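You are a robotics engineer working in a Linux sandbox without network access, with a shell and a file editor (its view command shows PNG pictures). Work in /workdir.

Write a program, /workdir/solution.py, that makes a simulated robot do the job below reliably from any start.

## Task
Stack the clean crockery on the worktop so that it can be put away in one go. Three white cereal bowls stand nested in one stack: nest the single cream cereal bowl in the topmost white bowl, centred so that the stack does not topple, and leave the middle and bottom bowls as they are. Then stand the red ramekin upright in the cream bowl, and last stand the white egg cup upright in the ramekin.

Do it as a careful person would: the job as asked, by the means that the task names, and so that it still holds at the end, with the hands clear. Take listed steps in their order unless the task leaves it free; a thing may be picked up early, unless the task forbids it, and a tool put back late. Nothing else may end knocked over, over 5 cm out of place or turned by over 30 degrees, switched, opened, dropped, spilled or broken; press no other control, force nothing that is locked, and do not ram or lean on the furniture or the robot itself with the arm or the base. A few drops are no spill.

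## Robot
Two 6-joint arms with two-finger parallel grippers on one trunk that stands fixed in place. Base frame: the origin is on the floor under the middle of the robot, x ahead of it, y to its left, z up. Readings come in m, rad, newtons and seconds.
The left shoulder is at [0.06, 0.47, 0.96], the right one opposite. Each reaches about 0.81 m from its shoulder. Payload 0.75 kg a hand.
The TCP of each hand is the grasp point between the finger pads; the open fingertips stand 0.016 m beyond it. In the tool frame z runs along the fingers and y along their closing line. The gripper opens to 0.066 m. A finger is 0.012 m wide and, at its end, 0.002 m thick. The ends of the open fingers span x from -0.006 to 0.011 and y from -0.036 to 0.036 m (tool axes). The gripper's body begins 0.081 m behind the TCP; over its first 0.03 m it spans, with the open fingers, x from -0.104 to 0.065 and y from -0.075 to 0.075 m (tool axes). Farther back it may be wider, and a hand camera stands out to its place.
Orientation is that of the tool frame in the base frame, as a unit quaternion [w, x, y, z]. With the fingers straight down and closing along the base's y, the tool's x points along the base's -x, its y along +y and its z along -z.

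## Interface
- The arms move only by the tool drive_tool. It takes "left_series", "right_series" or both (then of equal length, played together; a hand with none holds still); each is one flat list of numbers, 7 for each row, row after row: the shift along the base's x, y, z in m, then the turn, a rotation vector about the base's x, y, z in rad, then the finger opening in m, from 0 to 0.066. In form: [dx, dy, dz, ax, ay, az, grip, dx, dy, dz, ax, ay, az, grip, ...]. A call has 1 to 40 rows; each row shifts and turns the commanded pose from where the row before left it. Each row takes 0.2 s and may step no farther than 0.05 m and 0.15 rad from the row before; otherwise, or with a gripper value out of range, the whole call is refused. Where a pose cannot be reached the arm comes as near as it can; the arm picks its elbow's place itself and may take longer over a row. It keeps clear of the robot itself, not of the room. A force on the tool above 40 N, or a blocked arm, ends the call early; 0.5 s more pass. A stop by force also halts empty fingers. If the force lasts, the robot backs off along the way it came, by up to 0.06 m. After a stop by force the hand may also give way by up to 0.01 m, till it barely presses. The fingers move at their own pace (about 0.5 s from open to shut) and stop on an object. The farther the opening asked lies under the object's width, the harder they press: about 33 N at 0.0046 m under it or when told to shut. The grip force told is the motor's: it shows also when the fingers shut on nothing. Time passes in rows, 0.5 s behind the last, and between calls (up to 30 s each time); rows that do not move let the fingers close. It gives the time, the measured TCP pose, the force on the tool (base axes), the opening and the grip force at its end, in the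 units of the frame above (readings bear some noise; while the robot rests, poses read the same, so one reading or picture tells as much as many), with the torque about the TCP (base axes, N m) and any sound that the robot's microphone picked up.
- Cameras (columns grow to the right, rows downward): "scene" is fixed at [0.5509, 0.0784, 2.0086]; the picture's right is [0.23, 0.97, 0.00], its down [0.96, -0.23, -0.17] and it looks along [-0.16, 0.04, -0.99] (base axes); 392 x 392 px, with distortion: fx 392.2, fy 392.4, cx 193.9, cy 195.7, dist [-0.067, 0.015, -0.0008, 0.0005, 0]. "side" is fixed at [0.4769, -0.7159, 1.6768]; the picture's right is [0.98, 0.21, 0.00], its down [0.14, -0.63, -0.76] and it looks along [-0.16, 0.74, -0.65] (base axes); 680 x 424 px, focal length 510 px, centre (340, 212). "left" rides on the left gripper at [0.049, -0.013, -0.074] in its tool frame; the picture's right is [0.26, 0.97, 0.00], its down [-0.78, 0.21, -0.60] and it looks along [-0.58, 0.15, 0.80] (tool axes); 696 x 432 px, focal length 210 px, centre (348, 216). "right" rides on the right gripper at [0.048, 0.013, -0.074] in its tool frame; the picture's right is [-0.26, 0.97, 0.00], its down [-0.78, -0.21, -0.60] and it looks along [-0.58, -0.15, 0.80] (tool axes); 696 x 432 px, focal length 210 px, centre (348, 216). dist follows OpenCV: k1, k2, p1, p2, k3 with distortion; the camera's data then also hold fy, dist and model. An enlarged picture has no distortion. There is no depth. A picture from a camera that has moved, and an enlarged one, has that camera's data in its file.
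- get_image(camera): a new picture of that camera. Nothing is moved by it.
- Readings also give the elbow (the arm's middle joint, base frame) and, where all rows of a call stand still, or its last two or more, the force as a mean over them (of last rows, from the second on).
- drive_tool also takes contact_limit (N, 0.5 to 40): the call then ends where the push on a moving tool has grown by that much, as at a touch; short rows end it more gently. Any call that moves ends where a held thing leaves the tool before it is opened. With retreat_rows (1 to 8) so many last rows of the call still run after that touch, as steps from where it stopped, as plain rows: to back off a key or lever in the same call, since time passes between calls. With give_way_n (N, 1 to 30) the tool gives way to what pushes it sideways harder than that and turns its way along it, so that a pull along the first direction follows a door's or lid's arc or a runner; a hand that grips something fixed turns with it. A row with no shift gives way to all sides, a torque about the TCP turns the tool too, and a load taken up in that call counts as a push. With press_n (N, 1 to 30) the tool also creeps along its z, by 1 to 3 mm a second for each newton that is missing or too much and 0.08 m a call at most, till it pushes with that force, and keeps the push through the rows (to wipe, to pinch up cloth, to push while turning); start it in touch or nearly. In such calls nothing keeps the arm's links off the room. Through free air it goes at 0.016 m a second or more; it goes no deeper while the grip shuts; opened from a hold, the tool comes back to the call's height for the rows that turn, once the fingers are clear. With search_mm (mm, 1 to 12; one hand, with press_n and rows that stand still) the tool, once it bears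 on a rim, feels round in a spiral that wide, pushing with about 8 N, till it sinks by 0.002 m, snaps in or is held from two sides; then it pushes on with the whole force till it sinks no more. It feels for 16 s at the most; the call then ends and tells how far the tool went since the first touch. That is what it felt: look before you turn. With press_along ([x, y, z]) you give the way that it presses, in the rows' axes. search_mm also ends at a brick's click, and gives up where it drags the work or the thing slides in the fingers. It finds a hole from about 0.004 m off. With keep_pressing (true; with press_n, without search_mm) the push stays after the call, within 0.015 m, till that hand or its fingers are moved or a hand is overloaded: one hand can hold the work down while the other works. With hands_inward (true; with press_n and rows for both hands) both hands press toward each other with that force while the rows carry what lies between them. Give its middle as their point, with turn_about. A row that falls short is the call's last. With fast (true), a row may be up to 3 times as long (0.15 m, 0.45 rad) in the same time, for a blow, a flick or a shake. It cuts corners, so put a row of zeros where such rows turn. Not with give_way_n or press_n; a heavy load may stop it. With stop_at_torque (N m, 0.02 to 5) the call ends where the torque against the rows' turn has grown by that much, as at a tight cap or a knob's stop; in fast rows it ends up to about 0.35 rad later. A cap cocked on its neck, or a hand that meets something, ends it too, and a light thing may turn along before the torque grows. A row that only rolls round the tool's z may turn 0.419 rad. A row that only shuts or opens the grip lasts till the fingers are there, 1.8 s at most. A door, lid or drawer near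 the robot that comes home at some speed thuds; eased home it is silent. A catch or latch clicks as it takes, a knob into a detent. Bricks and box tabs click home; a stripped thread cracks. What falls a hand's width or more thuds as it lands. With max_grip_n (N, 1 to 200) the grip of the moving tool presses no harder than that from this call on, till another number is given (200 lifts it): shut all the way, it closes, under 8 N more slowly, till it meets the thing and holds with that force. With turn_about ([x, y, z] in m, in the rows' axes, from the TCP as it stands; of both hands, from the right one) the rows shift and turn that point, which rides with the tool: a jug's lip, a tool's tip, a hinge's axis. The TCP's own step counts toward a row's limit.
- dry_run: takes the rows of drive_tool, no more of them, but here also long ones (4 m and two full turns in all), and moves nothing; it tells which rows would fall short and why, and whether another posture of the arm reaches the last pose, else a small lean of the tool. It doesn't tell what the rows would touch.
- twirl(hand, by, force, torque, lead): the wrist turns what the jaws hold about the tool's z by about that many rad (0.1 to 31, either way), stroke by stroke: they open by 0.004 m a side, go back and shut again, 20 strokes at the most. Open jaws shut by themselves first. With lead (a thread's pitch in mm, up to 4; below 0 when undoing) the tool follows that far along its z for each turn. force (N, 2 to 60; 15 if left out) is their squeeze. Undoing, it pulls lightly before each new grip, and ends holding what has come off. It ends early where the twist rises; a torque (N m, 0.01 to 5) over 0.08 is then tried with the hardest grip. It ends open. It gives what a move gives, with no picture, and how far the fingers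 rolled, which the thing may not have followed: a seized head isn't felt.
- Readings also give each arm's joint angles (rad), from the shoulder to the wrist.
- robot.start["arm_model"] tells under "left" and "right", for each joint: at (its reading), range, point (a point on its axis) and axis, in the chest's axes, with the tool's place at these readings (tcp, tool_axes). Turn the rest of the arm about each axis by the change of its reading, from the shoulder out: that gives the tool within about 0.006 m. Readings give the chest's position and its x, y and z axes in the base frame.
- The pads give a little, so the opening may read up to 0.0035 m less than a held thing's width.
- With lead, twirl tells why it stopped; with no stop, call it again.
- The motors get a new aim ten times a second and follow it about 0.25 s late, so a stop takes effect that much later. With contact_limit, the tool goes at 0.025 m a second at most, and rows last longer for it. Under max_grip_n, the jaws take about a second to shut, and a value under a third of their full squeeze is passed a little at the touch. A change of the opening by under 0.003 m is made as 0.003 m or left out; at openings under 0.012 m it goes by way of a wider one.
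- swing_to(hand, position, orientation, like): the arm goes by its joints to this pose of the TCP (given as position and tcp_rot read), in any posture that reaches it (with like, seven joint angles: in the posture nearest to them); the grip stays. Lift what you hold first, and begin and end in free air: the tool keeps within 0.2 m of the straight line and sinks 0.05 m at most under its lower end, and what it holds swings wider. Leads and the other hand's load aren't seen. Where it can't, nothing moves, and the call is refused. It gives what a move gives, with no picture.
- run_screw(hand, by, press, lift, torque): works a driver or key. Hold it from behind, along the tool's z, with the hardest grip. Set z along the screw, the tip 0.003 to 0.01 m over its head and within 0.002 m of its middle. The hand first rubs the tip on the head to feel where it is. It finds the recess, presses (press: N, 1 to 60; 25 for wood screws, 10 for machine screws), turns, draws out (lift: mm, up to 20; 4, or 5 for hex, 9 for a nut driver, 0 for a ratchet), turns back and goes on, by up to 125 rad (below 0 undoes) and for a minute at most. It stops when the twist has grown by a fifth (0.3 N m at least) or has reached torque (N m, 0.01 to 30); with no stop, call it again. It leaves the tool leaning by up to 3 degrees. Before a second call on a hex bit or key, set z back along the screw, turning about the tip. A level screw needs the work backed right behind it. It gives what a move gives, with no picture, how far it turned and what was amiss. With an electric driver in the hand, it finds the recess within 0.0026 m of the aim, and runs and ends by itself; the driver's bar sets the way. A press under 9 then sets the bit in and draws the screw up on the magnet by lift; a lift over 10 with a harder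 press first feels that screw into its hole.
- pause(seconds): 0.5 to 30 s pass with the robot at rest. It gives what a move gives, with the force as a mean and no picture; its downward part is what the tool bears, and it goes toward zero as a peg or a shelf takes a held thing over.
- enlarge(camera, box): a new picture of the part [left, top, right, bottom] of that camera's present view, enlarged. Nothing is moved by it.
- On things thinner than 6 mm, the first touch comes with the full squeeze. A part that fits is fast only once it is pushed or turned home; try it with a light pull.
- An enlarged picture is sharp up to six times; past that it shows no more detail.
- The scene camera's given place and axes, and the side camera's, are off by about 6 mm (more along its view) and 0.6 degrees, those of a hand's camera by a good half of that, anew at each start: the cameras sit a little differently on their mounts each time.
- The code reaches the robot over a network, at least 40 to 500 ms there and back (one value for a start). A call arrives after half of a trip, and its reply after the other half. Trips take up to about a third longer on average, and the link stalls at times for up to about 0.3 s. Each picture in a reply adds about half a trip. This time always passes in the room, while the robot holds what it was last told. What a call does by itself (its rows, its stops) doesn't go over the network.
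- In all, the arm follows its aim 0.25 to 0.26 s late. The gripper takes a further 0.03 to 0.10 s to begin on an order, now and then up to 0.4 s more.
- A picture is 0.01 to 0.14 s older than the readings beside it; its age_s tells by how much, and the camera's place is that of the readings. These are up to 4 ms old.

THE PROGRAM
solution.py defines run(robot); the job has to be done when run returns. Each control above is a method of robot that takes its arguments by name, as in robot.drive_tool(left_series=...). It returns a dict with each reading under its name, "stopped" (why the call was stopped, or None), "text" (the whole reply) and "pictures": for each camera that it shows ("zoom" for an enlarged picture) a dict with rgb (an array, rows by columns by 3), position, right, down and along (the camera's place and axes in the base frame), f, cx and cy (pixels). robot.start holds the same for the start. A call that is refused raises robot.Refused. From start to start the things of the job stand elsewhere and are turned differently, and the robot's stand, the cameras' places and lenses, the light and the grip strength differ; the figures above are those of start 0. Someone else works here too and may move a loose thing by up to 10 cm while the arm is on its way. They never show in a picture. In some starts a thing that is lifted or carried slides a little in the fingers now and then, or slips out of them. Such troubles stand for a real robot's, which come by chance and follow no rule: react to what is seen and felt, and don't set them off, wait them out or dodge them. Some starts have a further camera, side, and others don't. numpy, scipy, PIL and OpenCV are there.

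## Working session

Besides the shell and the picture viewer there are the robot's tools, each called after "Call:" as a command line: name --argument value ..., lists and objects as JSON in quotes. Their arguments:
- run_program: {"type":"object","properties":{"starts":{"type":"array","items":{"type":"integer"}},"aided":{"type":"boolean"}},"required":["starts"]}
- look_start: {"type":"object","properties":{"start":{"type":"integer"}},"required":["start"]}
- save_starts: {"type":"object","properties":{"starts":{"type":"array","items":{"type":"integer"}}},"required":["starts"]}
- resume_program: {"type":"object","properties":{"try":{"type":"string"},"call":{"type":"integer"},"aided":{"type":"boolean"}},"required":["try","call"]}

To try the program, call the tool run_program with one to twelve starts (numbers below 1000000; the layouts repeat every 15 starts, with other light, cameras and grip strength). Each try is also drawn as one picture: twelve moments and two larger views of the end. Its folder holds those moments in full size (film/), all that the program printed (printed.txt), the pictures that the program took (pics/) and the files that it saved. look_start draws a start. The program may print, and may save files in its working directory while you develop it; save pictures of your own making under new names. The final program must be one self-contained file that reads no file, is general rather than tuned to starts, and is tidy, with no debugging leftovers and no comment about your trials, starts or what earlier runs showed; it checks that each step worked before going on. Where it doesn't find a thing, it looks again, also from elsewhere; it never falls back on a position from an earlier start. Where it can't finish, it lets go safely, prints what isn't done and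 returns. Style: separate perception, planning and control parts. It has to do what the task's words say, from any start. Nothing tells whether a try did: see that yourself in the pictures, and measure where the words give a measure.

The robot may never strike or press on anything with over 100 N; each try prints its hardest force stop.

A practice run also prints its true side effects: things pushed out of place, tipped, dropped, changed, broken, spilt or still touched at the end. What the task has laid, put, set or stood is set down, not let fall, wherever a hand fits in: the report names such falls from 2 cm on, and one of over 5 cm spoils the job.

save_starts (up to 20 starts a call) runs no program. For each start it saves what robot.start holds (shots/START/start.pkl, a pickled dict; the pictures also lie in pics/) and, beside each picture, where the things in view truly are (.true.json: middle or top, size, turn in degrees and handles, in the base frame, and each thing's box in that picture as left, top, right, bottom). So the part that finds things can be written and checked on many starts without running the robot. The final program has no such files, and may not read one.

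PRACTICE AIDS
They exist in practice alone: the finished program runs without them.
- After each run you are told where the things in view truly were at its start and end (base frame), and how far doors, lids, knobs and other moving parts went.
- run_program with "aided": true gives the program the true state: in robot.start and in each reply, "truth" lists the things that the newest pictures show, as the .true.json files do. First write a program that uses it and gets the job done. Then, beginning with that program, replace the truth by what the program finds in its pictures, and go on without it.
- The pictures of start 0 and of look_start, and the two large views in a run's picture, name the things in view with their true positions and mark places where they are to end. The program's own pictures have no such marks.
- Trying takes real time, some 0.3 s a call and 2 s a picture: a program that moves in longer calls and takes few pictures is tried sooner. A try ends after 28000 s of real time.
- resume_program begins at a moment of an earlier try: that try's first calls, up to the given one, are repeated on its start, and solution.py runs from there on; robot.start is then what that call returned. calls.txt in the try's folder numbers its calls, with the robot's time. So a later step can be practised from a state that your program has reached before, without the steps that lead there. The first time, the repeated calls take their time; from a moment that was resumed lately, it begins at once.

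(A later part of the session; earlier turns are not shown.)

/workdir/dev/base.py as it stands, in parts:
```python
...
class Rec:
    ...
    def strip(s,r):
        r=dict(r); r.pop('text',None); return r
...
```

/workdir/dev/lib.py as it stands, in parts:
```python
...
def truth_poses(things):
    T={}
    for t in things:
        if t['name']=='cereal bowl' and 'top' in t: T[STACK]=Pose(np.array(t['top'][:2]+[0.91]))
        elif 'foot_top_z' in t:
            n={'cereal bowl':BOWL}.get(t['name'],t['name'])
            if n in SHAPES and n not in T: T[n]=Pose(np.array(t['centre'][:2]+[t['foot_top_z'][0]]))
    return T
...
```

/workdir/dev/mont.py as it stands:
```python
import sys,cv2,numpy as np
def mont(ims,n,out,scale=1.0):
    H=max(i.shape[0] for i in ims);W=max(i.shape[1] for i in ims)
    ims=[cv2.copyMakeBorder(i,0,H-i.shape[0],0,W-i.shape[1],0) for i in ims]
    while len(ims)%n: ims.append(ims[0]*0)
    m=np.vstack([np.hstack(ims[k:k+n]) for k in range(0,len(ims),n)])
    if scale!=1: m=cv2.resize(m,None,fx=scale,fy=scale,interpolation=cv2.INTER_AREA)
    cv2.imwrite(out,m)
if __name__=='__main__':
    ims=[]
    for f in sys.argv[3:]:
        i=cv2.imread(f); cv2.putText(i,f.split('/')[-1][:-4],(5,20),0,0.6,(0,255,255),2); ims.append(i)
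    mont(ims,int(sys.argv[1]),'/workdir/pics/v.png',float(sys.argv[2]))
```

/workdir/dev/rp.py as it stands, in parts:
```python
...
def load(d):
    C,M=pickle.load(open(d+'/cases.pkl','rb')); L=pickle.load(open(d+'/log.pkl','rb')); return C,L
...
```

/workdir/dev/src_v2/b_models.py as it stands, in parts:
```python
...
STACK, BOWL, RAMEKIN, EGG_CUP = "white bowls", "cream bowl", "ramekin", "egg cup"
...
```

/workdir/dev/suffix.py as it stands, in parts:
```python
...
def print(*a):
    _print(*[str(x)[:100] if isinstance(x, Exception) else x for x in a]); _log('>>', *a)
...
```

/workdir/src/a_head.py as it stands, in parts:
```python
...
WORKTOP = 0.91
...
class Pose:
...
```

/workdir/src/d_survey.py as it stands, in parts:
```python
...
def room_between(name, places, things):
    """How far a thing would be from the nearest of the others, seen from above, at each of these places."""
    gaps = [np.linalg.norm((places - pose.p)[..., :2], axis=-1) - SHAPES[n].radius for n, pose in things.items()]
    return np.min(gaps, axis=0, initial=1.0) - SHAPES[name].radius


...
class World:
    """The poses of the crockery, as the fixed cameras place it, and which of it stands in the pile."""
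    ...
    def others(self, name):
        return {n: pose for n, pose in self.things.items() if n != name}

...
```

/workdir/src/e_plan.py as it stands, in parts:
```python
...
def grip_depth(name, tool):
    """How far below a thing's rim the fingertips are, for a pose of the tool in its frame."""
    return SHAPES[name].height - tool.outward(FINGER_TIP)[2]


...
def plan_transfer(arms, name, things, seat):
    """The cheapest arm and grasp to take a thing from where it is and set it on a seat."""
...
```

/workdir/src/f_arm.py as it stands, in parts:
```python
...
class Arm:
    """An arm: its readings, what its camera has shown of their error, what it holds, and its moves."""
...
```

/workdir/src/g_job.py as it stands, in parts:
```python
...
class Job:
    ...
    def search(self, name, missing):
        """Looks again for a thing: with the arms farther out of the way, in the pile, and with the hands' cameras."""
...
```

Call:
run_program --starts '[4,10,12]' --aided true

```text
start 4: the program ran to its end; ended at 1197 s after 355 calls; force stops 0; side effects: none; picture: runs/012_start4/film.png
truly, at the start (base frame, m): cereal bowl middle [0.38, 0.169, 0.944], turned -85.0 degrees; cereal bowl top [0.349, -0.08, 0.967], turned -90.0 degrees; ramekin middle [0.319, -0.333, 0.933], turned 136.0 degrees; bowl top [0.38, 0.169, 0.918], turned -85.0 degrees; egg cup middle [0.517, -0.269, 0.941], turned 171.0 degrees; ramekin top [0.319, -0.333, 0.918], turned 136.0 degrees; cereal bowl middle [0.349, -0.08, 0.993], turned -90.0 degrees; cereal bowl middle [0.349, -0.08, 0.969], turned -90.0 degrees; cereal bowl middle [0.349, -0.08, 0.944], turned -90.0 degrees; right hotplate lid middle [0.567, 0.575, 0.904], turned to -0.0 degrees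 (shut 0.0, open 88.0)
truly, at the end (base frame, m): cereal bowl middle [0.349, -0.079, 1.018], turned -155.0 degrees; cereal bowl top [0.349, -0.08, 0.967], turned -90.0 degrees; ramekin middle [0.349, -0.079, 1.022], turned -145.0 degrees; bowl top [0.349, -0.079, 0.992], turned -155.0 degrees; egg cup middle [0.496, -0.286, 0.933], turned -175.0 degrees; ramekin top [0.349, -0.079, 1.007], turned -145.0 degrees; right hotplate lid middle [0.567, 0.575, 0.904], turned to -0.0 degrees (shut 0.0, open 88.0)
truly, parts that move: right hotplate lid turns from 0 (shut) to 88 (open) degrees: -0 at the start, -0 to -0 on the way, -0 at the end; right unit top drawer slides from 0 (shut) to 420 (open) mm: 0 at the start, 0 to 0 on the way, 0 at the end; salt mill head turns from 0 (shut) to 360 (open) degrees: 0 at the start, 0 to 0 on the way, 0 at the end; pepper mill head turns from 0 (shut) to 360 (open) degrees: -0 at the start, -0 to -0 on the way, -0 at the end
.  933.] tilt 87')]
t676 missing [('egg cup', 'TRUE [ 496. -286.  933.] tilt 87')]
t690 missing [('egg cup', 'TRUE [ 496. -286.  933.] tilt 87')]
t702 missing [('egg cup', 'TRUE [ 496. -286.  933.] tilt 87')]
t722 missing [('egg cup', 'TRUE [ 496. -286.  933.] tilt 87')]
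t732 missing [('egg cup', 'TRUE [ 496. -286.  933.] tilt 87')]
t752 missing [('egg cup', 'TRUE [ 496. -286.  933.] tilt 87')]
t767 missing [('egg cup', 'TRUE [ 496. -286.  933.] tilt 87')]
t780 missing [('egg cup', 'TRUE [ 496. -286.  933.] tilt 87')]
t820 PICK egg cup right cost 4.6 depth 20 skew -30 RELAY
Setback: the egg cup is no longer before the fingers
t839 missing [('egg cup', 'TRUE [ 496. -286.  933.] tilt 87')]
t846 missing [('egg cup', 'TRUE [ 496. -286.  933.] tilt 87')]
t846 missing [('egg cup', 'TRUE [ 496. -286.  933.] tilt 87')]
t860 missing [('egg cup', 'TRUE [ 496. -286.  933.] tilt 87')]
t872 missing [('egg cup', 'TRUE [ 496. -286.  933.] tilt 87')]
t889 missing [('egg cup', 'TRUE [ 496. -286.  933.] tilt 87')]
t900 missing [('egg cup', 'TRUE [ 496. -286.  933.] tilt 87')]
t921 missing [('egg cup', 'TRUE [ 496. -286.  933.] tilt 87')]
t937 missing [('egg cup', 'TRUE [ 496. -286.  933.] tilt 87')]
t951 missing [('egg cup', 'TRUE [ 496. -286.  933.] tilt 87')]
t988 PICK egg cup right cost 4.6 depth 20 skew -30 RELAY
Setback: the egg cup is no longer before the fingers
t1007 missing [('egg cup', 'TRUE [ 496. -286.  933.] tilt 87')]
t1014 missing [('egg cup', 'TRUE [ 496. -286.  933.] tilt 87')]
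t1014 missing [('egg cup', 'TRUE [ 496. -286.  933.] tilt 87')]
t1044 PICK egg cup right cost 4.6 depth 20 skew -30 RELAY
Setback: the egg cup is no longer before the fingers
t1065 missing [('egg cup', 'TRUE [ 496. -286.  933.] tilt 87')]
t1072 missing [('egg cup', 'TRUE [ 496. -286.  933.] tilt 87')]
t1072 missing [('egg cup', 'TRUE [ 496. -286.  933.] tilt 87')]
t1085 missing [('egg cup', 'TRUE [ 496. -286.  933.] tilt 87')]
t1106 missing [('egg cup', 'TRUE [ 496. -286.  933.] tilt 87')]
t1118 missing [('egg cup', 'TRUE [ 496. -286.  933.] tilt 87')]
t1128 missing [('egg cup', 'TRUE [ 496. -286.  933.] tilt 87')]
t1146 missing [('egg cup', 'TRUE [ 496. -286.  933.] tilt 87')]
t1160 missing [('egg cup', 'TRUE [ 496. -286.  933.] tilt 87')]
t1174 missing [('egg cup', 'TRUE [ 496. -286.  933.] tilt 87')]
t1184 missing [('egg cup', 'TRUE [ 496. -286.  933.] tilt 87')]
Setback: the egg cup can't be found
Not done: the egg cup is not on the pile.
end t1197 calls 356 pictures 128 cpu 433

start 10: the program ran to its end; ended at 650 s after 210 calls; force stops 0; side effects: ramekin tipped; picture: runs/012_start10/film.png
truly, at the start (base frame, m): cereal bowl middle [0.432, 0.129, 0.944], turned -49.0 degrees; cereal bowl top [0.394, -0.13, 0.967], turned -90.0 degrees; ramekin middle [0.383, -0.344, 0.933], turned 125.0 degrees; bowl top [0.432, 0.129, 0.918], turned -49.0 degrees; egg cup middle [0.557, -0.39, 0.941], turned -102.0 degrees; ramekin top [0.383, -0.344, 0.918], turned 125.0 degrees; cereal bowl middle [0.394, -0.13, 0.993], turned -90.0 degrees; cereal bowl middle [0.394, -0.13, 0.969], turned -90.0 degrees; cereal bowl middle [0.394, -0.13, 0.944], turned -90.0 degrees; right hotplate lid middle [0.617, 0.525, 0.904], turned to -0.0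 degrees (shut 0.0, open 88.0)
truly, at the end (base frame, m): cereal bowl middle [0.394, -0.129, 1.018], turned -145.0 degrees; cereal bowl top [0.394, -0.13, 0.967], turned -90.0 degrees; ramekin middle [0.4, -0.319, 0.956], turned 101.0 degrees; bowl top [0.394, -0.129, 0.992], turned -145.0 degrees; egg cup middle [0.644, -0.176, 0.933], turned -121.0 degrees; ramekin top [0.386, -0.322, 0.951], turned 101.0 degrees; right hotplate lid middle [0.617, 0.525, 0.904], turned to -0.0 degrees (shut 0.0, open 88.0)
truly, parts that move: right hotplate lid turns from 0 (shut) to 88 (open) degrees: -0 at the start, -0 to -0 on the way, -0 at the end; right unit top drawer slides from 0 (shut) to 420 (open) mm: 0 at the start, 0 to 0 on the way, 0 at the end; salt mill head turns from 0 (shut) to 360 (open) degrees: 0 at the start, 0 to 0 on the way, 0 at the end
933.] tilt 86')]
t99 PICK cream bowl left cost 5.0 depth 15 skew -40
Setback: the cream bowl doesn't go down into the pile
t159 slid [-2.9 -0.4  3.6] [3.5 1.6 2.9] depth 8.1
t182 missing [('egg cup', 'TRUE [ 644. -176.  933.] tilt 86')]
t196 PICK cream bowl left cost 4.9 depth 15 skew -40
Setback: the cream bowl doesn't sit in the hand as it should
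t227 slid [-5.9 -0.2  7.1] [10.3  2.6  8.5] depth 5.7
t236 slid [ 1.8 -0.1 -2.2] [ 5.1 -2.   4.3] depth 7.8
t255 missing [('egg cup', 'TRUE [ 644. -176.  933.] tilt 86')]
t270 PICK cream bowl left cost 5.0 depth 15 skew -40
Setback: the cream bowl doesn't sit in the hand as it should
Setback: the left arm stopped in row 12 (left hand): the held thing left the tool; the commanded pose is now 
t324 missing [('egg cup', 'TRUE [ 644. -176.  933.] tilt 86')]
t340 PICK cream bowl left cost 5.0 depth 15 skew -40
Setback: the cream bowl doesn't stand in the pile as it should
t415 missing [('cream bowl', 'TRUE [ 394. -129. 1018.] tilt 0'), ('egg cup', 'TRUE [ 644. -176.  933.] tilt 86')]
t423 missing [('cream bowl', 'TRUE [ 394. -129. 1018.] tilt 0'), ('egg cup', 'TRUE [ 644. -176.  933.] tilt 86')]
t423 missing [('cream bowl', 'TRUE [ 394. -129. 1018.] tilt 0'), ('egg cup', 'TRUE [ 644. -176.  933.] tilt 86')]
t445 missing [('egg cup', 'TRUE [ 644. -176.  933.] tilt 86')]
t458 PICK ramekin right cost 1.9 depth 22 skew 0
Setback: the right arm stopped in row 8 (right hand): the held thing left the tool; the commanded pose is now
t488 missing [('ramekin', 'TRUE [ 400. -319.  956.] tilt 70'), ('egg cup', 'TRUE [ 644. -176.  933.] tilt 86')]
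t496 missing [('ramekin', 'TRUE [ 400. -319.  956.] tilt 70'), ('egg cup', 'TRUE [ 644. -176.  933.] tilt 86')]
t496 missing [('ramekin', 'TRUE [ 400. -319.  956.] tilt 70'), ('egg cup', 'TRUE [ 644. -176.  933.] tilt 86')]
t508 missing [('ramekin', 'TRUE [ 400. -319.  956.] tilt 70')]
Setback: no hand can take the ramekin where it is
t568 missing [('ramekin', 'TRUE [ 400. -319.  956.] tilt 70'), ('egg cup', 'TRUE [ 644. -176.  933.] tilt 86')]
t576 missing [('ramekin', 'TRUE [ 400. -319.  956.] tilt 70'), ('egg cup', 'TRUE [ 644. -176.  933.] tilt 86')]
t576 missing [('ramekin', 'TRUE [ 400. -319.  956.] tilt 70'), ('egg cup', 'TRUE [ 644. -176.  933.] tilt 86')]
t588 missing [('ramekin', 'TRUE [ 400. -319.  956.] tilt 70')]
Setback: no hand can take the ramekin where it is
Not done: the ramekin is not on the pile; the egg cup is not on the pile.
end t649 calls 211 pictures 74 cpu 215

start 12: the program ran to its end; ended at 700 s after 198 calls; force stops 0; side effects: none; picture: runs/012_start12/film.png
truly, at the start (base frame, m): cereal bowl middle [0.41, 0.232, 0.944], turned 54.0 degrees; cereal bowl top [0.39, -0.015, 0.967], turned -90.0 degrees; ramekin middle [0.326, -0.232, 0.933], turned 171.0 degrees; bowl top [0.41, 0.232, 0.918], turned 54.0 degrees; egg cup middle [0.549, -0.18, 0.941], turned 103.0 degrees; ramekin top [0.326, -0.232, 0.918], turned 171.0 degrees; right hotplate lid middle [0.567, 0.725, 0.904], turned to -0.0 degrees (shut 0.0, open 88.0)
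truly, at the end (base frame, m): cereal bowl middle [0.39, -0.014, 1.018], turned 2.0 degrees; cereal bowl top [0.39, -0.015, 0.967], turned -90.0 degrees; ramekin middle [0.389, -0.014, 1.022], turned -178.0 degrees; bowl top [0.39, -0.014, 0.992], turned 2.0 degrees; egg cup middle [0.484, -0.178, 0.933], turned -111.0 degrees; ramekin top [0.389, -0.015, 1.007], turned -178.0 degrees; right hotplate lid middle [0.567, 0.725, 0.904], turned to -0.0 degrees (shut 0.0, open 88.0)
truly, parts that move: right hotplate lid turns from 0 (shut) to 88 (open) degrees: -0 at the start, -0 to -0 on the way, -0 at the end; right unit top drawer slides from 0 (shut) to 420 (open) mm: 0 at the start, 0 to 0 on the way, 0 at the end; salt mill head turns from 0 (shut) to 360 (open) degrees: 0 at the start, 0 to 0 on the way, 0 at the end; pepper mill head turns from 0 (shut) to 360 (open) degrees: -0 at the start, -0 to -0 on the way, -0 at the end
 86')]
t284 missing [('egg cup', 'TRUE [ 484. -178.  933.] tilt 86')]
t296 missing [('egg cup', 'TRUE [ 484. -178.  933.] tilt 86')]
t308 missing [('egg cup', 'TRUE [ 484. -178.  933.] tilt 86')]
Setback: the egg cup can't be found
t323 missing [('egg cup', 'TRUE [ 484. -178.  933.] tilt 86')]
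t329 missing [('egg cup', 'TRUE [ 484. -178.  933.] tilt 86')]
t329 missing [('egg cup', 'TRUE [ 484. -178.  933.] tilt 86')]
t337 missing [('egg cup', 'TRUE [ 484. -178.  933.] tilt 86')]
t353 missing [('egg cup', 'TRUE [ 484. -178.  933.] tilt 86')]
t365 missing [('egg cup', 'TRUE [ 484. -178.  933.] tilt 86')]
t376 missing [('egg cup', 'TRUE [ 484. -178.  933.] tilt 86')]
t394 missing [('egg cup', 'TRUE [ 484. -178.  933.] tilt 86')]
t409 missing [('egg cup', 'TRUE [ 484. -178.  933.] tilt 86')]
t421 missing [('egg cup', 'TRUE [ 484. -178.  933.] tilt 86')]
t433 missing [('egg cup', 'TRUE [ 484. -178.  933.] tilt 86')]
Setback: the egg cup can't be found
t449 missing [('egg cup', 'TRUE [ 484. -178.  933.] tilt 86')]
t454 missing [('egg cup', 'TRUE [ 484. -178.  933.] tilt 86')]
t454 missing [('egg cup', 'TRUE [ 484. -178.  933.] tilt 86')]
t463 missing [('egg cup', 'TRUE [ 484. -178.  933.] tilt 86')]
t479 missing [('egg cup', 'TRUE [ 484. -178.  933.] tilt 86')]
t491 missing [('egg cup', 'TRUE [ 484. -178.  933.] tilt 86')]
t502 missing [('egg cup', 'TRUE [ 484. -178.  933.] tilt 86')]
t519 missing [('egg cup', 'TRUE [ 484. -178.  933.] tilt 86')]
t534 missing [('egg cup', 'TRUE [ 484. -178.  933.] tilt 86')]
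t546 missing [('egg cup', 'TRUE [ 484. -178.  933.] tilt 86')]
t559 missing [('egg cup', 'TRUE [ 484. -178.  933.] tilt 86')]
Setback: the egg cup can't be found
t574 missing [('egg cup', 'TRUE [ 484. -178.  933.] tilt 86')]
t580 missing [('egg cup', 'TRUE [ 484. -178.  933.] tilt 86')]
t580 missing [('egg cup', 'TRUE [ 484. -178.  933.] tilt 86')]
t588 missing [('egg cup', 'TRUE [ 484. -178.  933.] tilt 86')]
t603 missing [('egg cup', 'TRUE [ 484. -178.  933.] tilt 86')]
t616 missing [('egg cup', 'TRUE [ 484. -178.  933.] tilt 86')]
t627 missing [('egg cup', 'TRUE [ 484. -178.  933.] tilt 86')]
t645 missing [('egg cup', 'TRUE [ 484. -178.  933.] tilt 86')]
t660 missing [('egg cup', 'TRUE [ 484. -178.  933.] tilt 86')]
t671 missing [('egg cup', 'TRUE [ 484. -178.  933.] tilt 86')]
t684 missing [('egg cup', 'TRUE [ 484. -178.  933.] tilt 86')]
Setback: the egg cup can't be found
Not done: the egg cup is not on the pile.
end t700 calls 199 pictures 82 cpu 354
```

```bash
cd /workdir; sed -i "s/    if r: _print(f\"t{_D\['t'\]:.0f} missing\".*//" dev/suffix.py; awk '/PICK cream bowl left/{n++} n>=1 && n<=2' runs/012_start10/dev.txt | grep -v "locate True" | sed -E 's/fits [0-9]+ //; s/gap [0-9.]+ f [0-9]+ //' | cut -c1-175 | sed -n '7,62p'
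```

```text
   #46 t115 l rows 10 want [ 0.  0. 40.] miss [ -1.2   0.5 -10.5]  [ 363.   156.5 1005. ] F [  0.  -1. -13.]  
   #47 t117 l rows 6 want [ 1.2 -0.5 10.5] miss [-0.6 -0.3  0.5]  [ 363.6  155.7 1016. ] F [ 2. -6. -9.]  
P15 grip True cream 0.98/125 centre [434.  122.9 976.2] tilt 5.4 slid [-1.2 -0.5  1.1] [ 0.4 -0.2  0.7] depth 12.7 TRUE [429. 130. 975.] tilt 5
   #49 t124 l rows 21 want [ 94.2 -43.6   1.1] miss [-1.   1.9  0.8]  [ 456.4  113.9 1017.6] F [ 1. -1.  3.]  
P16 grip True cream 0.98/118 centre [460.   36.7 982.4] tilt 1.1 slid [-0.3  0.1  0.4] [ 0.  0. -0.] depth 12.3 TRUE [454.  43. 982.] tilt 1
   #51 t129 l rows 18 want [ -46.  -173.4  118.7] miss [ 1.5 -0.6  2.3]  [ 412.   -60.  1138.1] F [-14.  28. -17.]  
P17 grip True cream 0.73/111 centre [ 403.4 -136.9 1106.1] tilt 1.8 slid [0. 0. 0.] [ 0.1 -0.3  0. ] depth 12.3 TRUE [ 398. -131. 1107.] tilt 3
   #53 t136 l rows 10 want [ -3.5  -0.2 -37.3] miss [  2.7  -1.4 -12. ]  [ 410.8  -61.6 1088.3] F [ 18. -31.   7.]  
   #54 t138 l rows 6 want [-2.7  1.4 12. ] miss [ 0.4  0.4 -4.7]  [ 408.5  -59.8 1095.6] F [  2.  -2. -12.]  
   #55 t140 l rows 3 want [-0.4 -0.4  4.7] miss [-0.2 -1.   4.5]  [ 407.9  -61.2 1104.8] F [ 4. -7. -9.]  
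   #56 t141 l rows 3 want [ 0.2  1.  -4.5] miss [-1.3  1.7  3.7]  [ 406.8  -58.5 1104. ] F [  9. -15.  -0.]  
   #57 t143 l rows 3 want [ 1.3 -1.7 -3.7] miss [-1.2  1.3  6.7]  [ 406.9  -58.9 1107. ] F [-12.  21. -12.]  
P18 grip True cream 0.62/104 centre [ 400.3 -134.7 1074.7] tilt 0.5 slid [ 0.1  0.  -0.1] [ 0.1 -0.2  0.1] depth 12.4 TRUE [ 392. -130. 1075.] tilt 2
   #59 t148 l rows 4 want [ 1.9 -1.1 -6.8] miss [ 0.1 -0.2  4.2]  [ 408.6  -60.5 1104.3] F [-12.  21. -13.]  
   #60 t149 l rows 3 d [-0.4  0.9 -8.7] [ 0.9  0.6 -0. ] g0 -> [ 408.4  -60.1 1101.4] F [ 0. -1.  2.]  
   #61 t151 l rows 1 d [-2.5  2.8 15.9] [0. 0. 0.] g0 -> [ 406.8  -56.1 1107.2] F [-12.  22. -14.]  
>> Setback: the cream bowl doesn't go down into the pile
P19 grip True cream 0.74/101 centre [ 399.8 -130.8 1073.5] tilt 1.2 slid [ 0.1  0.1 -0. ] [ 0.3 -0.1  0.2] depth 12.5 TRUE [ 392. -126. 1074.] tilt 1
   #63 t159 l rows 21 want [ 143.6  143.  -100.8] miss [ 0.7 -0.1  1.5]  [ 550.7   86.9 1007.9] F [ 7. -6.  3.]  
P20 grip True cream 0.99/112 centre [557.4  10.7 964.7] tilt 4.8 slid [-2.9 -0.4  3.6] [3.5 1.6 2.9] depth 8.1 TRUE [549.  16. 965.] tilt 5
   #65 t164 l rows 7 want [ -0.1   2.1 -14.5] miss [ 0.  -2.   0.1]  [550.7  87.2 993. ] F [ 18. -15.  -3.]  
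P21 grip True cream 0.98/111 centre [555.9   8.1 955.4] tilt 0.4 slid [-0.2 -0.2  0.1] [-0.1  0.1  0.1] depth 7.8 TRUE [547.  13. 956.] tilt 2
   #67 t168 l rows 7 want [  0.2   1.7 -15.3] miss [-0.6  0.9  7.1]  [550.2  90.  984.3] F [ 0. -0.  3.]  
   #68 t170 l rows 3 d [0. 0. 0.] [0. 0. 0.] g14 -> [549.6  90.2 983.5] F [-0. -0.  1.]  
   #69 t174 l rows 10 want [ 3.4 16.  36.5] miss [ 2.4 -0.7 -1.7]  [ 555.4  105.5 1018.3] F [ 0. -1. -8.]  
   #70 t182 l rows 35 want [-268.9  434.6  151.1] miss [0.9 1.9 0.9]  [ 287.4  542.  1170.3] F [10.  1.  8.]  
P22 survey missing ['egg cup'] {'cream': [554.0, 12.0, 0], 'ramek': [391.0, -349.0, 0]} ['TRUE [548.  17. 944.] tilt 0', 'TRUE [ 383. -344.  933.] tilt 0', 'TRUE [ 644. -176. 
   #72 t196 l rows 33 want [ 248.3 -443.1 -112.1] miss [-2.2 -0.4 -7. ]  [ 533.5   98.5 1051.2] F [ 19. -18.   5.]  
>> t196 PICK cream bowl left cost 4.9 depth 15 skew -40
   #74 t200 l rows 6 want [ 18.4  -0.4 -35.6] miss [-1.1 -1.5 10.2]  [ 550.4   97.  1025.7] F [ 2. -3.  6.]  
   #75 t201 l rows 4 want [  1.1   1.5 -10.2] miss [ 0.2 -0.2 -0.9]  [ 551.7   98.3 1014.6] F [ 1. -3.  6.]  
   #77 t205 l rows 10 want [ -0.9  -9.3 -38.2] miss [0.8 0.9 0.7]  [551.5  90.3 976.6] F [ 2. -2.  6.]  
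   #79 t208 l rows 3 d [0. 0. 0.] [0. 0. 0.] g0 -> [551.1  88.5 976.1] F [1. 0. 5.]  
P26 grip True cream 0.99/130 centre [554.2  12.8 943.1] tilt 0.4 slid [ 0.1 -2.5 -0.3] [0.2 0.2 0.8] depth 13.5 TRUE [547.  18. 944.] tilt 0
   #81 t212 l rows 10 want [ 0.  0. 40.] miss [ -0.7   0.3 -18.8]  [550.1  89.  996.6] F [  1.  -0. -12.]  
   #82 t214 l rows 7 want [ 0.7 -0.3 18.8] miss [ 2.1 -0.1 -2. ]  [ 552.9   88.6 1013.4] F [ 8. -8. -8.]  
P27 grip True cream 0.96/115 centre [556.2  16.5 973.9] tilt 6.9 slid [-0.1 -0.6 -0.3] [1.5 0.4 1.9] depth 13.4 TRUE [550.  22. 974.] tilt 7
   #84 t217 l rows 4 want [-28.3   7.8   1.8] miss [1.  1.6 9. ]  [ 525.4   98.1 1025.4] F [ 15. -14.   1.]  
   #85 t219 l rows 4 want [-1.  -1.6 -9. ] miss [-0.8  2.6  5.6]  [ 523.6   99.1 1022. ] F [-5.  6. -0.]  
P28 grip False cream 0.39/108 centre [556.2  16.5 973.9] tilt 6.9 slid [0. 0. 0.] [0. 0. 0.] depth 13.4 TRUE [526.  41. 955.] tilt 22
>> Setback: the cream bowl doesn't sit in the hand as it should
P29 grip False cream 0.32/118 centre [556.2  16.5 973.9] tilt 6.9 slid [0. 0. 0.] [0. 0. 0.] depth 13.4 TRUE [525.  40. 954.] tilt 22
   #88 t227 l rows 3 want [  0.5  -0.3 -14.6] miss [-0.4 -0.9  2.4]  [ 523.7   97.7 1008.8] F [ 2. -2.  6.]  
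P30 grip True cream 0.76/109 centre [529.2  24.7 952.4] tilt 13.3 slid [-5.9 -0.2  7.1] [10.3  2.6  8.5] depth 5.7 TRUE [523.  31. 951.] tilt 13
   #90 t233 l rows 10 want [  2.5   7.6 -12.9] miss [ 0.3 -1.2 -9.3]  [526.4 104.5 986.3] F [ 18. -12.  -1.]  
   #91 t234 l rows 4 want [-0.3  1.2  9.3] miss [-1.2 -0.2 -4.3]  [524.9 105.5 991.3] F [ 13. -11.  -6.]  
   #92 t236 l rows 3 want [1.2 0.2 4.3] miss [-0.6  0.1 -0.1]  [525.5 105.8 995.5] F [ 11. -10.  -6.]  
P31 grip True cream 0.82/100 centre [524.9  28.7 950.2] tilt 6.6 slid [ 1.8 -0.1 -2.2] [ 5.1 -2.   4.3] depth 7.8 TRUE [520.  32. 947.] tilt 5
   #94 t241 l rows 7 want [ -0.2  -1.6 -18.8] miss [3.1 3.1 8.7]  [528.6 107.5 985.2] F [ 6. -3.  5.]  
   #95 t244 l rows 3 d [0. 0. 0.] [0. 0. 0.] g14 -> [528.5 107.  985.5] F [ 3. -3.  1.]  
   #96 t247 l rows 10 want [ 4.4 25.9 30.2] miss [-1.1 -2.3 -1.2]  [ 531.8  130.6 1014.5] F [ 9. -5. -3.]  
   #97 t255 l rows 34 want [-245.3  409.5  154.9] miss [ 4.4 -3.1 -0.2]  [ 290.9  537.  1169.2] F [ -8.  -3. -12.]  
P32 survey missing ['egg cup'] {'cream': [528.0, 24.0, 0], 'ramek': [391.0, -349.0, 0]} ['TRUE [521.  29. 944.] tilt 0', 'TRUE [ 383. -344.  933.] tilt 0', 'TRUE [ 644. -176. 
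   #99 t270 l rows 34 want [ 235.  -426.1 -110.4] miss [-1.2  0.2 -3.2]  [ 524.7  111.1 1055.6] F [ 18. -16.   5.]  
```

```bash
cd /workdir/dev; python3 t7.py 0 1 2 3 4 5 6 7 > a.out & python3 t7.py 8 9 10 11 12 13 14 > b.out; wait; cat a.out b.out | grep -v egg | sed -E 's/open 34 //; s/rise.*//' | sort -k2,2 -s; python3 - <<'E'
import json
for i in range(15):
    T={}
    for t in json.load(open(f'/workdir/shots/{i}/pics/000_scene.true.json'))['things']:
        if t['name']=='cereal bowl' and 'top' in t: T['S']=t['top'][:2]
        elif 'foot_top_z' in t: T.setdefault(t['name'][0],t['centre'][:2])
    print(i,' '.join(f'{k}({T[k][0]:.2f},{T[k][1]:+.2f})' for k in 'Scre'))
E
```

```text
0 cream l cost 1.4 d18 skew -0/-1 at +170 span 0.404 0.516 room 45 5 9 3s 
1 cream r cost 3.5 d18 skew +10/+1 at -171 span 0.565 0.421 room 29 4 3 0s 
2 cream r cost 3.7 d18 skew -30/+1 at  -97 span 0.553 0.393 room 24 2 7 2s 
3 cream l cost 1.2 d21 skew -20/-1 at +118 span 0.544 0.454 room 40 42 7 3s RELAY [0.62 0.14]->[0.46 0.06]
3 cream r cost 3.2 d18 skew -20/+1 at  -98 span 0.558 0.515 room 34 3 0 0s 
4 cream l cost 2.5 d18 skew -10/-1 at -171 span 0.464 0.551 room 44 4 6 0s 
5 cream l cost 2.4 d18 skew -10/-1 at +169 span 0.476 0.549 room 22 4 7 0s 
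6 cream r cost 2.5 d18 skew -10/+1 at -129 span 0.553 0.420 room 14 4 2 0s 
7 cream l cost 1.4 d18 skew +0/-1 at +180 span 0.435 0.511 room 45 5 5 0s 
8 cream l cost 1.4 d18 skew -0/-1 at +170 span 0.442 0.455 room 41 5 5 3s 
9 cream r cost 1.7 d18 skew -10/+1 at -109 span 0.538 0.368 room 44 4 12 0s 
10 cream l cost 4.9 d15 skew -40/-1 at +147 span 0.484 0.553 room 39 5 8 2s 
11 cream l cost 4.9 d15 skew -40/-1 at  +97 span 0.442 0.553 room 39 5 5 1s 
12 cream l cost 1.7 d18 skew -10/-1 at -171 span 0.433 0.523 room 44 4 6 0s 
13 cream l cost 0.6 d21 skew -10/-1 at +129 span 0.524 0.433 room 41 43 4 1s RELAY [0.52 0.06]->[0.39 0.05]
13 cream r cost 1.6 d18 skew +0/+1 at -140 span 0.542 0.423 room 32 5 0 0s 
14 cream l cost 4.3 d15 skew -40/-1 at  +87 span 0.418 0.537 room 39 5 10 3s 
0 ramek r cost 6.0 d18 skew +20/+1 at +157 span 0.406 0.576 room 20 5 9 13s 
1 ramek r cost 1.2 d26 skew -0/+1 at +160 span 0.312 0.503 room 19 5 3 0s 
2 ramek r cost 2.4 d26 skew +0/+1 at -110 span 0.445 0.517 room 19 5 6 0s 
3 ramek r cost 6.7 d18 skew +20/+1 at +137 span 0.350 0.581 room 25 5 6 6s 
4 ramek r cost 1.5 d26 skew +0/+1 at +170 span 0.317 0.528 room 19 5 10 0s 
5 ramek r cost 4.7 d18 skew +20/+1 at +147 span 0.324 0.558 room 25 5 8 5s 
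6 ramek r cost 1.4 d26 skew +0/+1 at -160 span 0.331 0.497 room 19 5 0 0s 
7 ramek r cost 6.6 d18 skew +20/+1 at +157 span 0.349 0.581 room 25 5 4 5s 
8 ramek r cost 8.7 d15 skew +30/+1 at +146 span 0.317 0.566 room 27 5 7 13s 
9 ramek r cost 1.5 d26 skew -0/+1 at -140 span 0.293 0.445 room 19 5 6 0s 
10 ramek r cost 1.4 d26 skew +0/+1 at +180 span 0.353 0.518 room 19 5 10 0s 
11 ramek r cost 11.3 d15 skew +30/+1 at +136 span 0.399 0.590 room 27 2 3 4s 
12 ramek r cost 4.4 d18 skew +20/+1 at +147 span 0.331 0.551 room 25 5 6 4s 
13 ramek r cost 1.5 d26 skew -0/+1 at -130 span 0.342 0.493 room 19 5 5 0s 
14 ramek r cost 3.2 d18 skew -10/+1 at  -89 span 0.380 0.478 room 26 6 9 0s 
0 S(0.39,+0.02) c(0.43,+0.21) r(0.35,-0.13) e(0.58,-0.22)
1 S(0.39,-0.16) c(0.46,+0.03) r(0.34,-0.39) e(0.53,-0.27)
2 S(0.44,-0.19) c(0.47,+0.07) r(0.48,-0.34) e(0.62,-0.26)
3 S(0.55,-0.13) c(0.62,+0.14) r(0.41,-0.31) e(0.65,-0.31)
4 S(0.35,-0.08) c(0.38,+0.17) r(0.32,-0.33) e(0.52,-0.27)
5 S(0.42,-0.03) c(0.47,+0.17) r(0.35,-0.27) e(0.61,-0.16)
6 S(0.44,-0.21) c(0.50,-0.01) r(0.38,-0.40) e(0.49,-0.39)
7 S(0.39,+0.03) c(0.50,+0.26) r(0.33,-0.20) e(0.51,-0.03)
8 S(0.35,+0.07) c(0.52,+0.26) r(0.32,-0.20) e(0.44,-0.07)
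9 S(0.39,-0.26) c(0.41,+0.05) r(0.33,-0.42) e(0.55,-0.33)
10 S(0.39,-0.13) c(0.43,+0.13) r(0.38,-0.34) e(0.56,-0.39)
11 S(0.53,-0.03) c(0.59,+0.23) r(0.43,-0.17) e(0.56,-0.25)
12 S(0.39,-0.01) c(0.41,+0.23) r(0.33,-0.23) e(0.55,-0.18)
13 S(0.39,-0.16) c(0.52,+0.06) r(0.36,-0.31) e(0.54,-0.32)
14 S(0.35,-0.13) c(0.51,+0.14) r(0.39,-0.27) e(0.57,-0.26)
```

```bash
cd /workdir; python3 - <<'E'
import glob,re
for f in sorted(glob.glob('runs/00[5-9]*/dev.txt')+glob.glob('runs/01*/dev.txt')):
    L=open(f).read().split('\n')
    for i,l in enumerate(L):
        if l.startswith('>>') and ('left the tool' in l or 'not in the hand' in l):
            pk=[x for x in L[:i] if 'PICK' in x][-1]; g=[x for x in L[:i] if re.match(r'P\d+ (grip|measure)',x)][-1]; mv=[x for x in L[:i] if x.startswith('   #')][-1]
            nx=[x for x in L[i:] if 'survey' in x][:1]
            print(f[5:16],pk[3:].split('cost')[0],re.search(r'depth \S+',pk).group(0),'| last',re.search(r'depth \S+ TRUE.*',g).group(0)[6:] if re.search(r'depth \S+ TRUE.*',g) else '','|',re.sub(r'gap.*?(row \d+).*',r'\1',mv.strip())[4:110],'|',(re.findall(r"TRUE [^']*",nx[0]) or [''])[0] if nx else '')
import numpy as np
D={}
for f in sorted(glob.glob('runs/00[89]*/dev.txt')+glob.glob('runs/01*/dev.txt')):
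    L=open(f).read().split('\n')
    for i,l in enumerate(L):
        if 'PICK' in l:
            g=[x for x in L[i:i+40] if re.match(r'P\d+ (grip|measure)',x) and 'depth' in x][:2]
            if len(g)==2: D.setdefault(l.split('PICK ')[1][:5],[]).append([float(re.search(r'depth (\S+)',x).group(1))-float(re.search(r'depth (\S+)',l).group(1)) for x in g])
for k,v in D.items(): print(k,len(v),np.percentile(v,[10,50,90],axis=0).T.round(1).tolist())
E
```

```text
008_start20 t65 PICK ramekin right  depth 22 | last 9.6 TRUE [ 347. -271.  955.] tilt 1 | t82 r rows 19 d [ 63.8 223.2 146.1] [ 3.  -4.8 29.6] g0 -> [ 330.7 -201.  1066.9] row 7 | TRUE [ 289. -223.  933.] tilt 0
008_start20 t98 PICK ramekin right  depth 22 | last 21.5 TRUE [ 287. -223.  971.] tilt 0 | t115 r rows 18 d [130.3 184.3 131.3] [ 1.9 -2.3 10.4] g0 -> [ 284.4 -164.9 1067.1] row 7 | TRUE [  7943. -32051. -60022.] tilt 163
008_start31 t74 PICK ramekin right  depth 22 | last 20.8 TRUE [ 334. -386.  934.] tilt 1 | t86 r rows 10 d [ 2.4 -0.3 50.5] [ 0.4 -2.1 -0.2] g0 -> [ 310.8 -420.6  985.8] row 8 | TRUE [ 335. -387.  933.] tilt 0
009_start20 t76 PICK ramekin right  depth 18 | last 18.4 TRUE [ 347. -271.  933.] tilt 1 | t88 r rows 10 d [ 1.   1.2 53.4] [ 1.4 -1.4 -0. ] g0 -> [ 314.8 -249.1  987.2] row 8 | TRUE [ 346. -271.  933.] tilt 0
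009_start26 t145 PICK ramekin right  depth 12 | last 11.0 TRUE [ 425. -178.  934.] tilt 1 | t158 r rows 10 d [-2.  -1.2 52.9] [ 0.7 -1.1  0. ] g0 -> [ 440.2 -223.3  997.1] row 9 | TRUE [ 424. -179.  933.] tilt 0
009_start26 t186 PICK ramekin right  depth 12 | last 11.5 TRUE [ 421. -181.  935.] tilt 3 | t199 r rows 10 d [ 1.8  0.8 56.5] [ 1.  -1.7 -0. ] g0 -> [ 439.7 -226.4  996.9] row 10 | TRUE [ 426. -190.  933.] tilt 0
009_start9/ t165 PICK ramekin right  depth 22 | last 21.7 TRUE [ 326. -416.  933.] tilt 0 | t178 r rows 10 d [ 2.2  0.1 50.5] [ 0.1 -2.  -0. ] g0 -> [ 310.  -452.4  993.2] row 10 | TRUE [ 326. -420.  933.] tilt 0
010_start10 t66 PICK cream bowl left  depth 15 | last 2.5 TRUE [475.  57. 954.] tilt 20 | t94 l rows 23 d [-61.1   2.8 -10.6] [-10.6 -13.7  78.7] g0 -> [ 453.1  117.7 1053.8] row 7 | TRUE [470. 101. 944.] tilt 0
012_start10 t270 PICK cream bowl left  depth 15 | last 12.3 TRUE [ 406. -115. 1059.] tilt 28 |  t309 l rows 18 d [ 116.7  157.3 -143.2] [ 3.8  2.8 10.6] g0 -> [ 506.4   74.5 1111.3] row 12 | TRUE [508.  75. 944.] tilt 0
012_start10 t458 PICK ramekin right  depth 22 | last 21.7 TRUE [ 382. -346.  971.] tilt 1 |  t478 r rows 14 d [150.7  66.1  -4.6] [ 0.7  2.  -9.4] g0 -> [ 415.2 -304.6 1019.3] row 8 | TRUE [ 400. -319.  956.] tilt 70
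cream 46 [[-2.8, -1.0, 0.1], [-3.6, -1.3, 0.0]]
ramek 36 [[-1.2, -0.2, 0.8], [-1.5, -0.4, 0.6]]
egg c 27 [[-1.7, -0.4, 0.6], [-2.3, -0.7, 0.6]]
```

```bash
cd /workdir; python3 - <<'E'
import glob,re
rows=[]
for f in sorted(glob.glob('runs/00[7-9]*/dev.txt')+glob.glob('runs/01*/dev.txt')):
    L=open(f).read().split('\n')
    for i,l in enumerate(L):
        if 'PICK cream' in l or ('PICK ramekin' in l and re.search(r'depth 1[25]',l)):
            seq=[]
            for x in L[i+1:]:
                if 'survey' in x or 'g14' in x: break
                m=re.match(r'P\d+ (grip|measure).* depth (\S+) TRUE.*tilt (\d+)',x)
                if m: seq.append((float(m.group(2)),int(m.group(3))))
            if seq: rows.append((l.split('PICK ')[1][:5],re.search(r'depth (\S+) skew (\S+)',l).groups(),f[5:16].strip('/'),seq[0][0],min(s[0] for s in seq),max(s[1] for s in seq)))
import itertools
rows.sort(key=lambda r:(r[0],int(r[1][0]),abs(int(r[1][1]))))
for k,g in itertools.groupby(rows,key=lambda r:(r[0],r[1][0],abs(int(r[1][1])))): print(k,' '.join(f'{r[2][1:3]}/{r[2][9:]}:{r[3]:.0f}>{r[4]:.0f}({r[5]})' for r in g))
E
cat > dev/t22.py <<'E'
from lib import *
np.set_printoptions(precision=2)
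r=pickle.load(open('/workdir/shots/0/start.pkl','rb'))
class R: start=r
arms=[Arm(R,'left'),Arm(R,'right')]
def desc(P,n):
    if not P.arm: return 'none'
    g=P.grasp; return f"{P.arm.side[0]} {P.cost:.1f} d{grip_depth(n,g.tool)*1e3:.0f} s{np.degrees(np.arcsin(-g.tool.R[:,0]@g.way)):+.0f}"
for a in sys.argv[1:]:
    i=int(a[1:]); n={'b':BOWL,'r':RAMEKIN}[a[0]]
    T=truth_poses(json.load(open(f'/workdir/shots/{i}/pics/000_scene.true.json'))['things']); W=World(); W.things=T
    if n==RAMEKIN: T[BOWL]=W.seat(); W.pile.append(BOWL)
    seat=W.seat(); print(a,'direct',[desc(plan_transfer([arm],n,T,seat),n) for arm in arms])
    out=[]
    for x,y in itertools.product(T[STACK].p[0]+np.array([-0.03,0,0.04,0.08]),np.arange(-0.2,0.25,0.04)):
        spot=Pose(np.array([x,y,WORKTOP])); room=room_between(n,spot.p,W.others(n))
        if not 0.015<room<0.07: continue
        P2=plan_transfer(arms,n,{**T,n:spot},seat)
        if P2.cost<8: P1=plan_transfer(arms,n,T,spot); out.append((P1.cost+P2.cost,f'  {spot.p[:2]} room {room*1e3:.0f}: {desc(P1,n)} + {desc(P2,n)}'))
    for c,s in sorted(out)[:3]: print(s,flush=True)
E
cd dev; python3 t22.py b10 b11 b14 b2 > a.out & python3 t22.py r8 r11 r7 > b.out; wait; cat a.out b.out
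```

```text
('cream', '15', 40) 07/11:14>14(6) 07/13:15>15(5) 08/25:12>12(6) 08/29:14>14(6) 09/26:14>11(6) 09/26:14>13(10) 09/28:13>13(8) 09/28:14>11(8) 09/29:13>4(14) 09/6:14>12(6) 09/6:14>14(6) 09/6:15>14(6) 09/6:14>14(6) 09/6:14>14(6) 09/6:14>8(5) 09/9:15>14(4) 10/10:14>2(20) 10/10:15>6(6) 10/10:14>14(5) 11/10:13>13(5) 12/10:14>8(5) 12/10:14>6(22) 12/10:14>12(28) 12/10:13>13(5)
('cream', '18', 0) 07/0:17>16(5) 07/1:19>18(3) 07/7:15>14(5) 08/20:18>16(6) 08/23:18>16(4) 08/24:17>16(5) 08/27:18>17(5) 08/30:16>16(5) 10/4:18>17(5)
('cream', '18', 10) 08/34:18>16(5) 09/20:18>16(5) 10/12:16>15(7) 10/4:16>15(7) 11/10:14>14(18) 11/12:16>16(5) 11/4:17>16(7) 12/12:17>17(4) 12/4:16>15(7)
('cream', '18', 20) 07/3:16>16(7) 08/19:14>9(5) 08/31:18>18(4) 09/29:15>15(6)
('cream', '18', 30) 08/17:17>16(4) 08/21:19>18(7) 09/29:17>-8(17)
('cream', '21', 20) 07/3:19>19(5)
('ramek', '12', 30) 09/26:11>11(1) 09/26:12>12(3) 09/26:10>9(13)
('ramek', '15', 30) 07/11:14>13(12)
b10 direct ['l 4.9 d15 s-40', 'r 6.1 d15 s-40']
  [0.36 0.04] room 24: l 0.4 d21 s+0 + r 1.5 d18 s+0
  [0.36 0.08] room 63: l 0.3 d21 s+0 + r 1.9 d18 s-10
  [0.39 0.04] room 21: l 0.4 d21 s-0 + r 2.4 d18 s-10
b11 direct ['l 4.9 d15 s-40', 'none']
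  [0.57 0.16] room 45: l 0.5 d21 s-0 + l 4.9 d15 s-40
  [0.53 0.16] room 41: l 0.4 d21 s-0 + l 4.9 d15 s-40
  [0.5  0.16] room 43: l 0.4 d21 s-0 + l 4.9 d15 s-40
b14 direct ['l 4.3 d15 s-40', 'r 11.7 d15 s-50']
  [0.32 0.04] room 24: l 0.4 d21 s-0 + r 1.3 d18 s+0
  [0.32 0.08] room 63: l 0.4 d21 s-0 + r 1.6 d18 s-0
  [0.35 0.04] room 21: l 0.4 d21 s-0 + r 1.7 d18 s-0
b2 direct ['none', 'r 3.7 d18 s-30']
  [0.41 0.  ] room 43: l 0.4 d21 s+0 + r 1.4 d18 s+0
  [0.44 0.  ] room 41: l 0.5 d21 s+0 + r 1.5 d18 s+0
  [0.48 0.  ] room 45: l 0.6 d21 s-10 + r 2.8 d18 s+10
r8 direct ['none', 'r 8.7 d15 s+30']
  [0.32 0.24] room 53: l 6.2 d26 s-40 + l 1.7 d26 s-0
  [0.35 0.24] room 51: l 6.2 d26 s-40 + l 1.9 d26 s+0
  [0.39 0.24] room 55: l 6.2 d26 s-40 + l 2.5 d26 s+0
r11 direct ['none', 'r 11.3 d15 s+30']
r7 direct ['none', 'r 6.6 d18 s+20']
  [ 0.39 -0.16] room 68: r 0.1 d26 s+10 + r 6.6 d18 s+20
  [ 0.36 -0.12] room 31: r 0.1 d26 s+10 + r 6.6 d18 s+20
  [ 0.47 -0.16] room 64: r 0.1 d26 s+10 + r 6.7 d18 s+20
```

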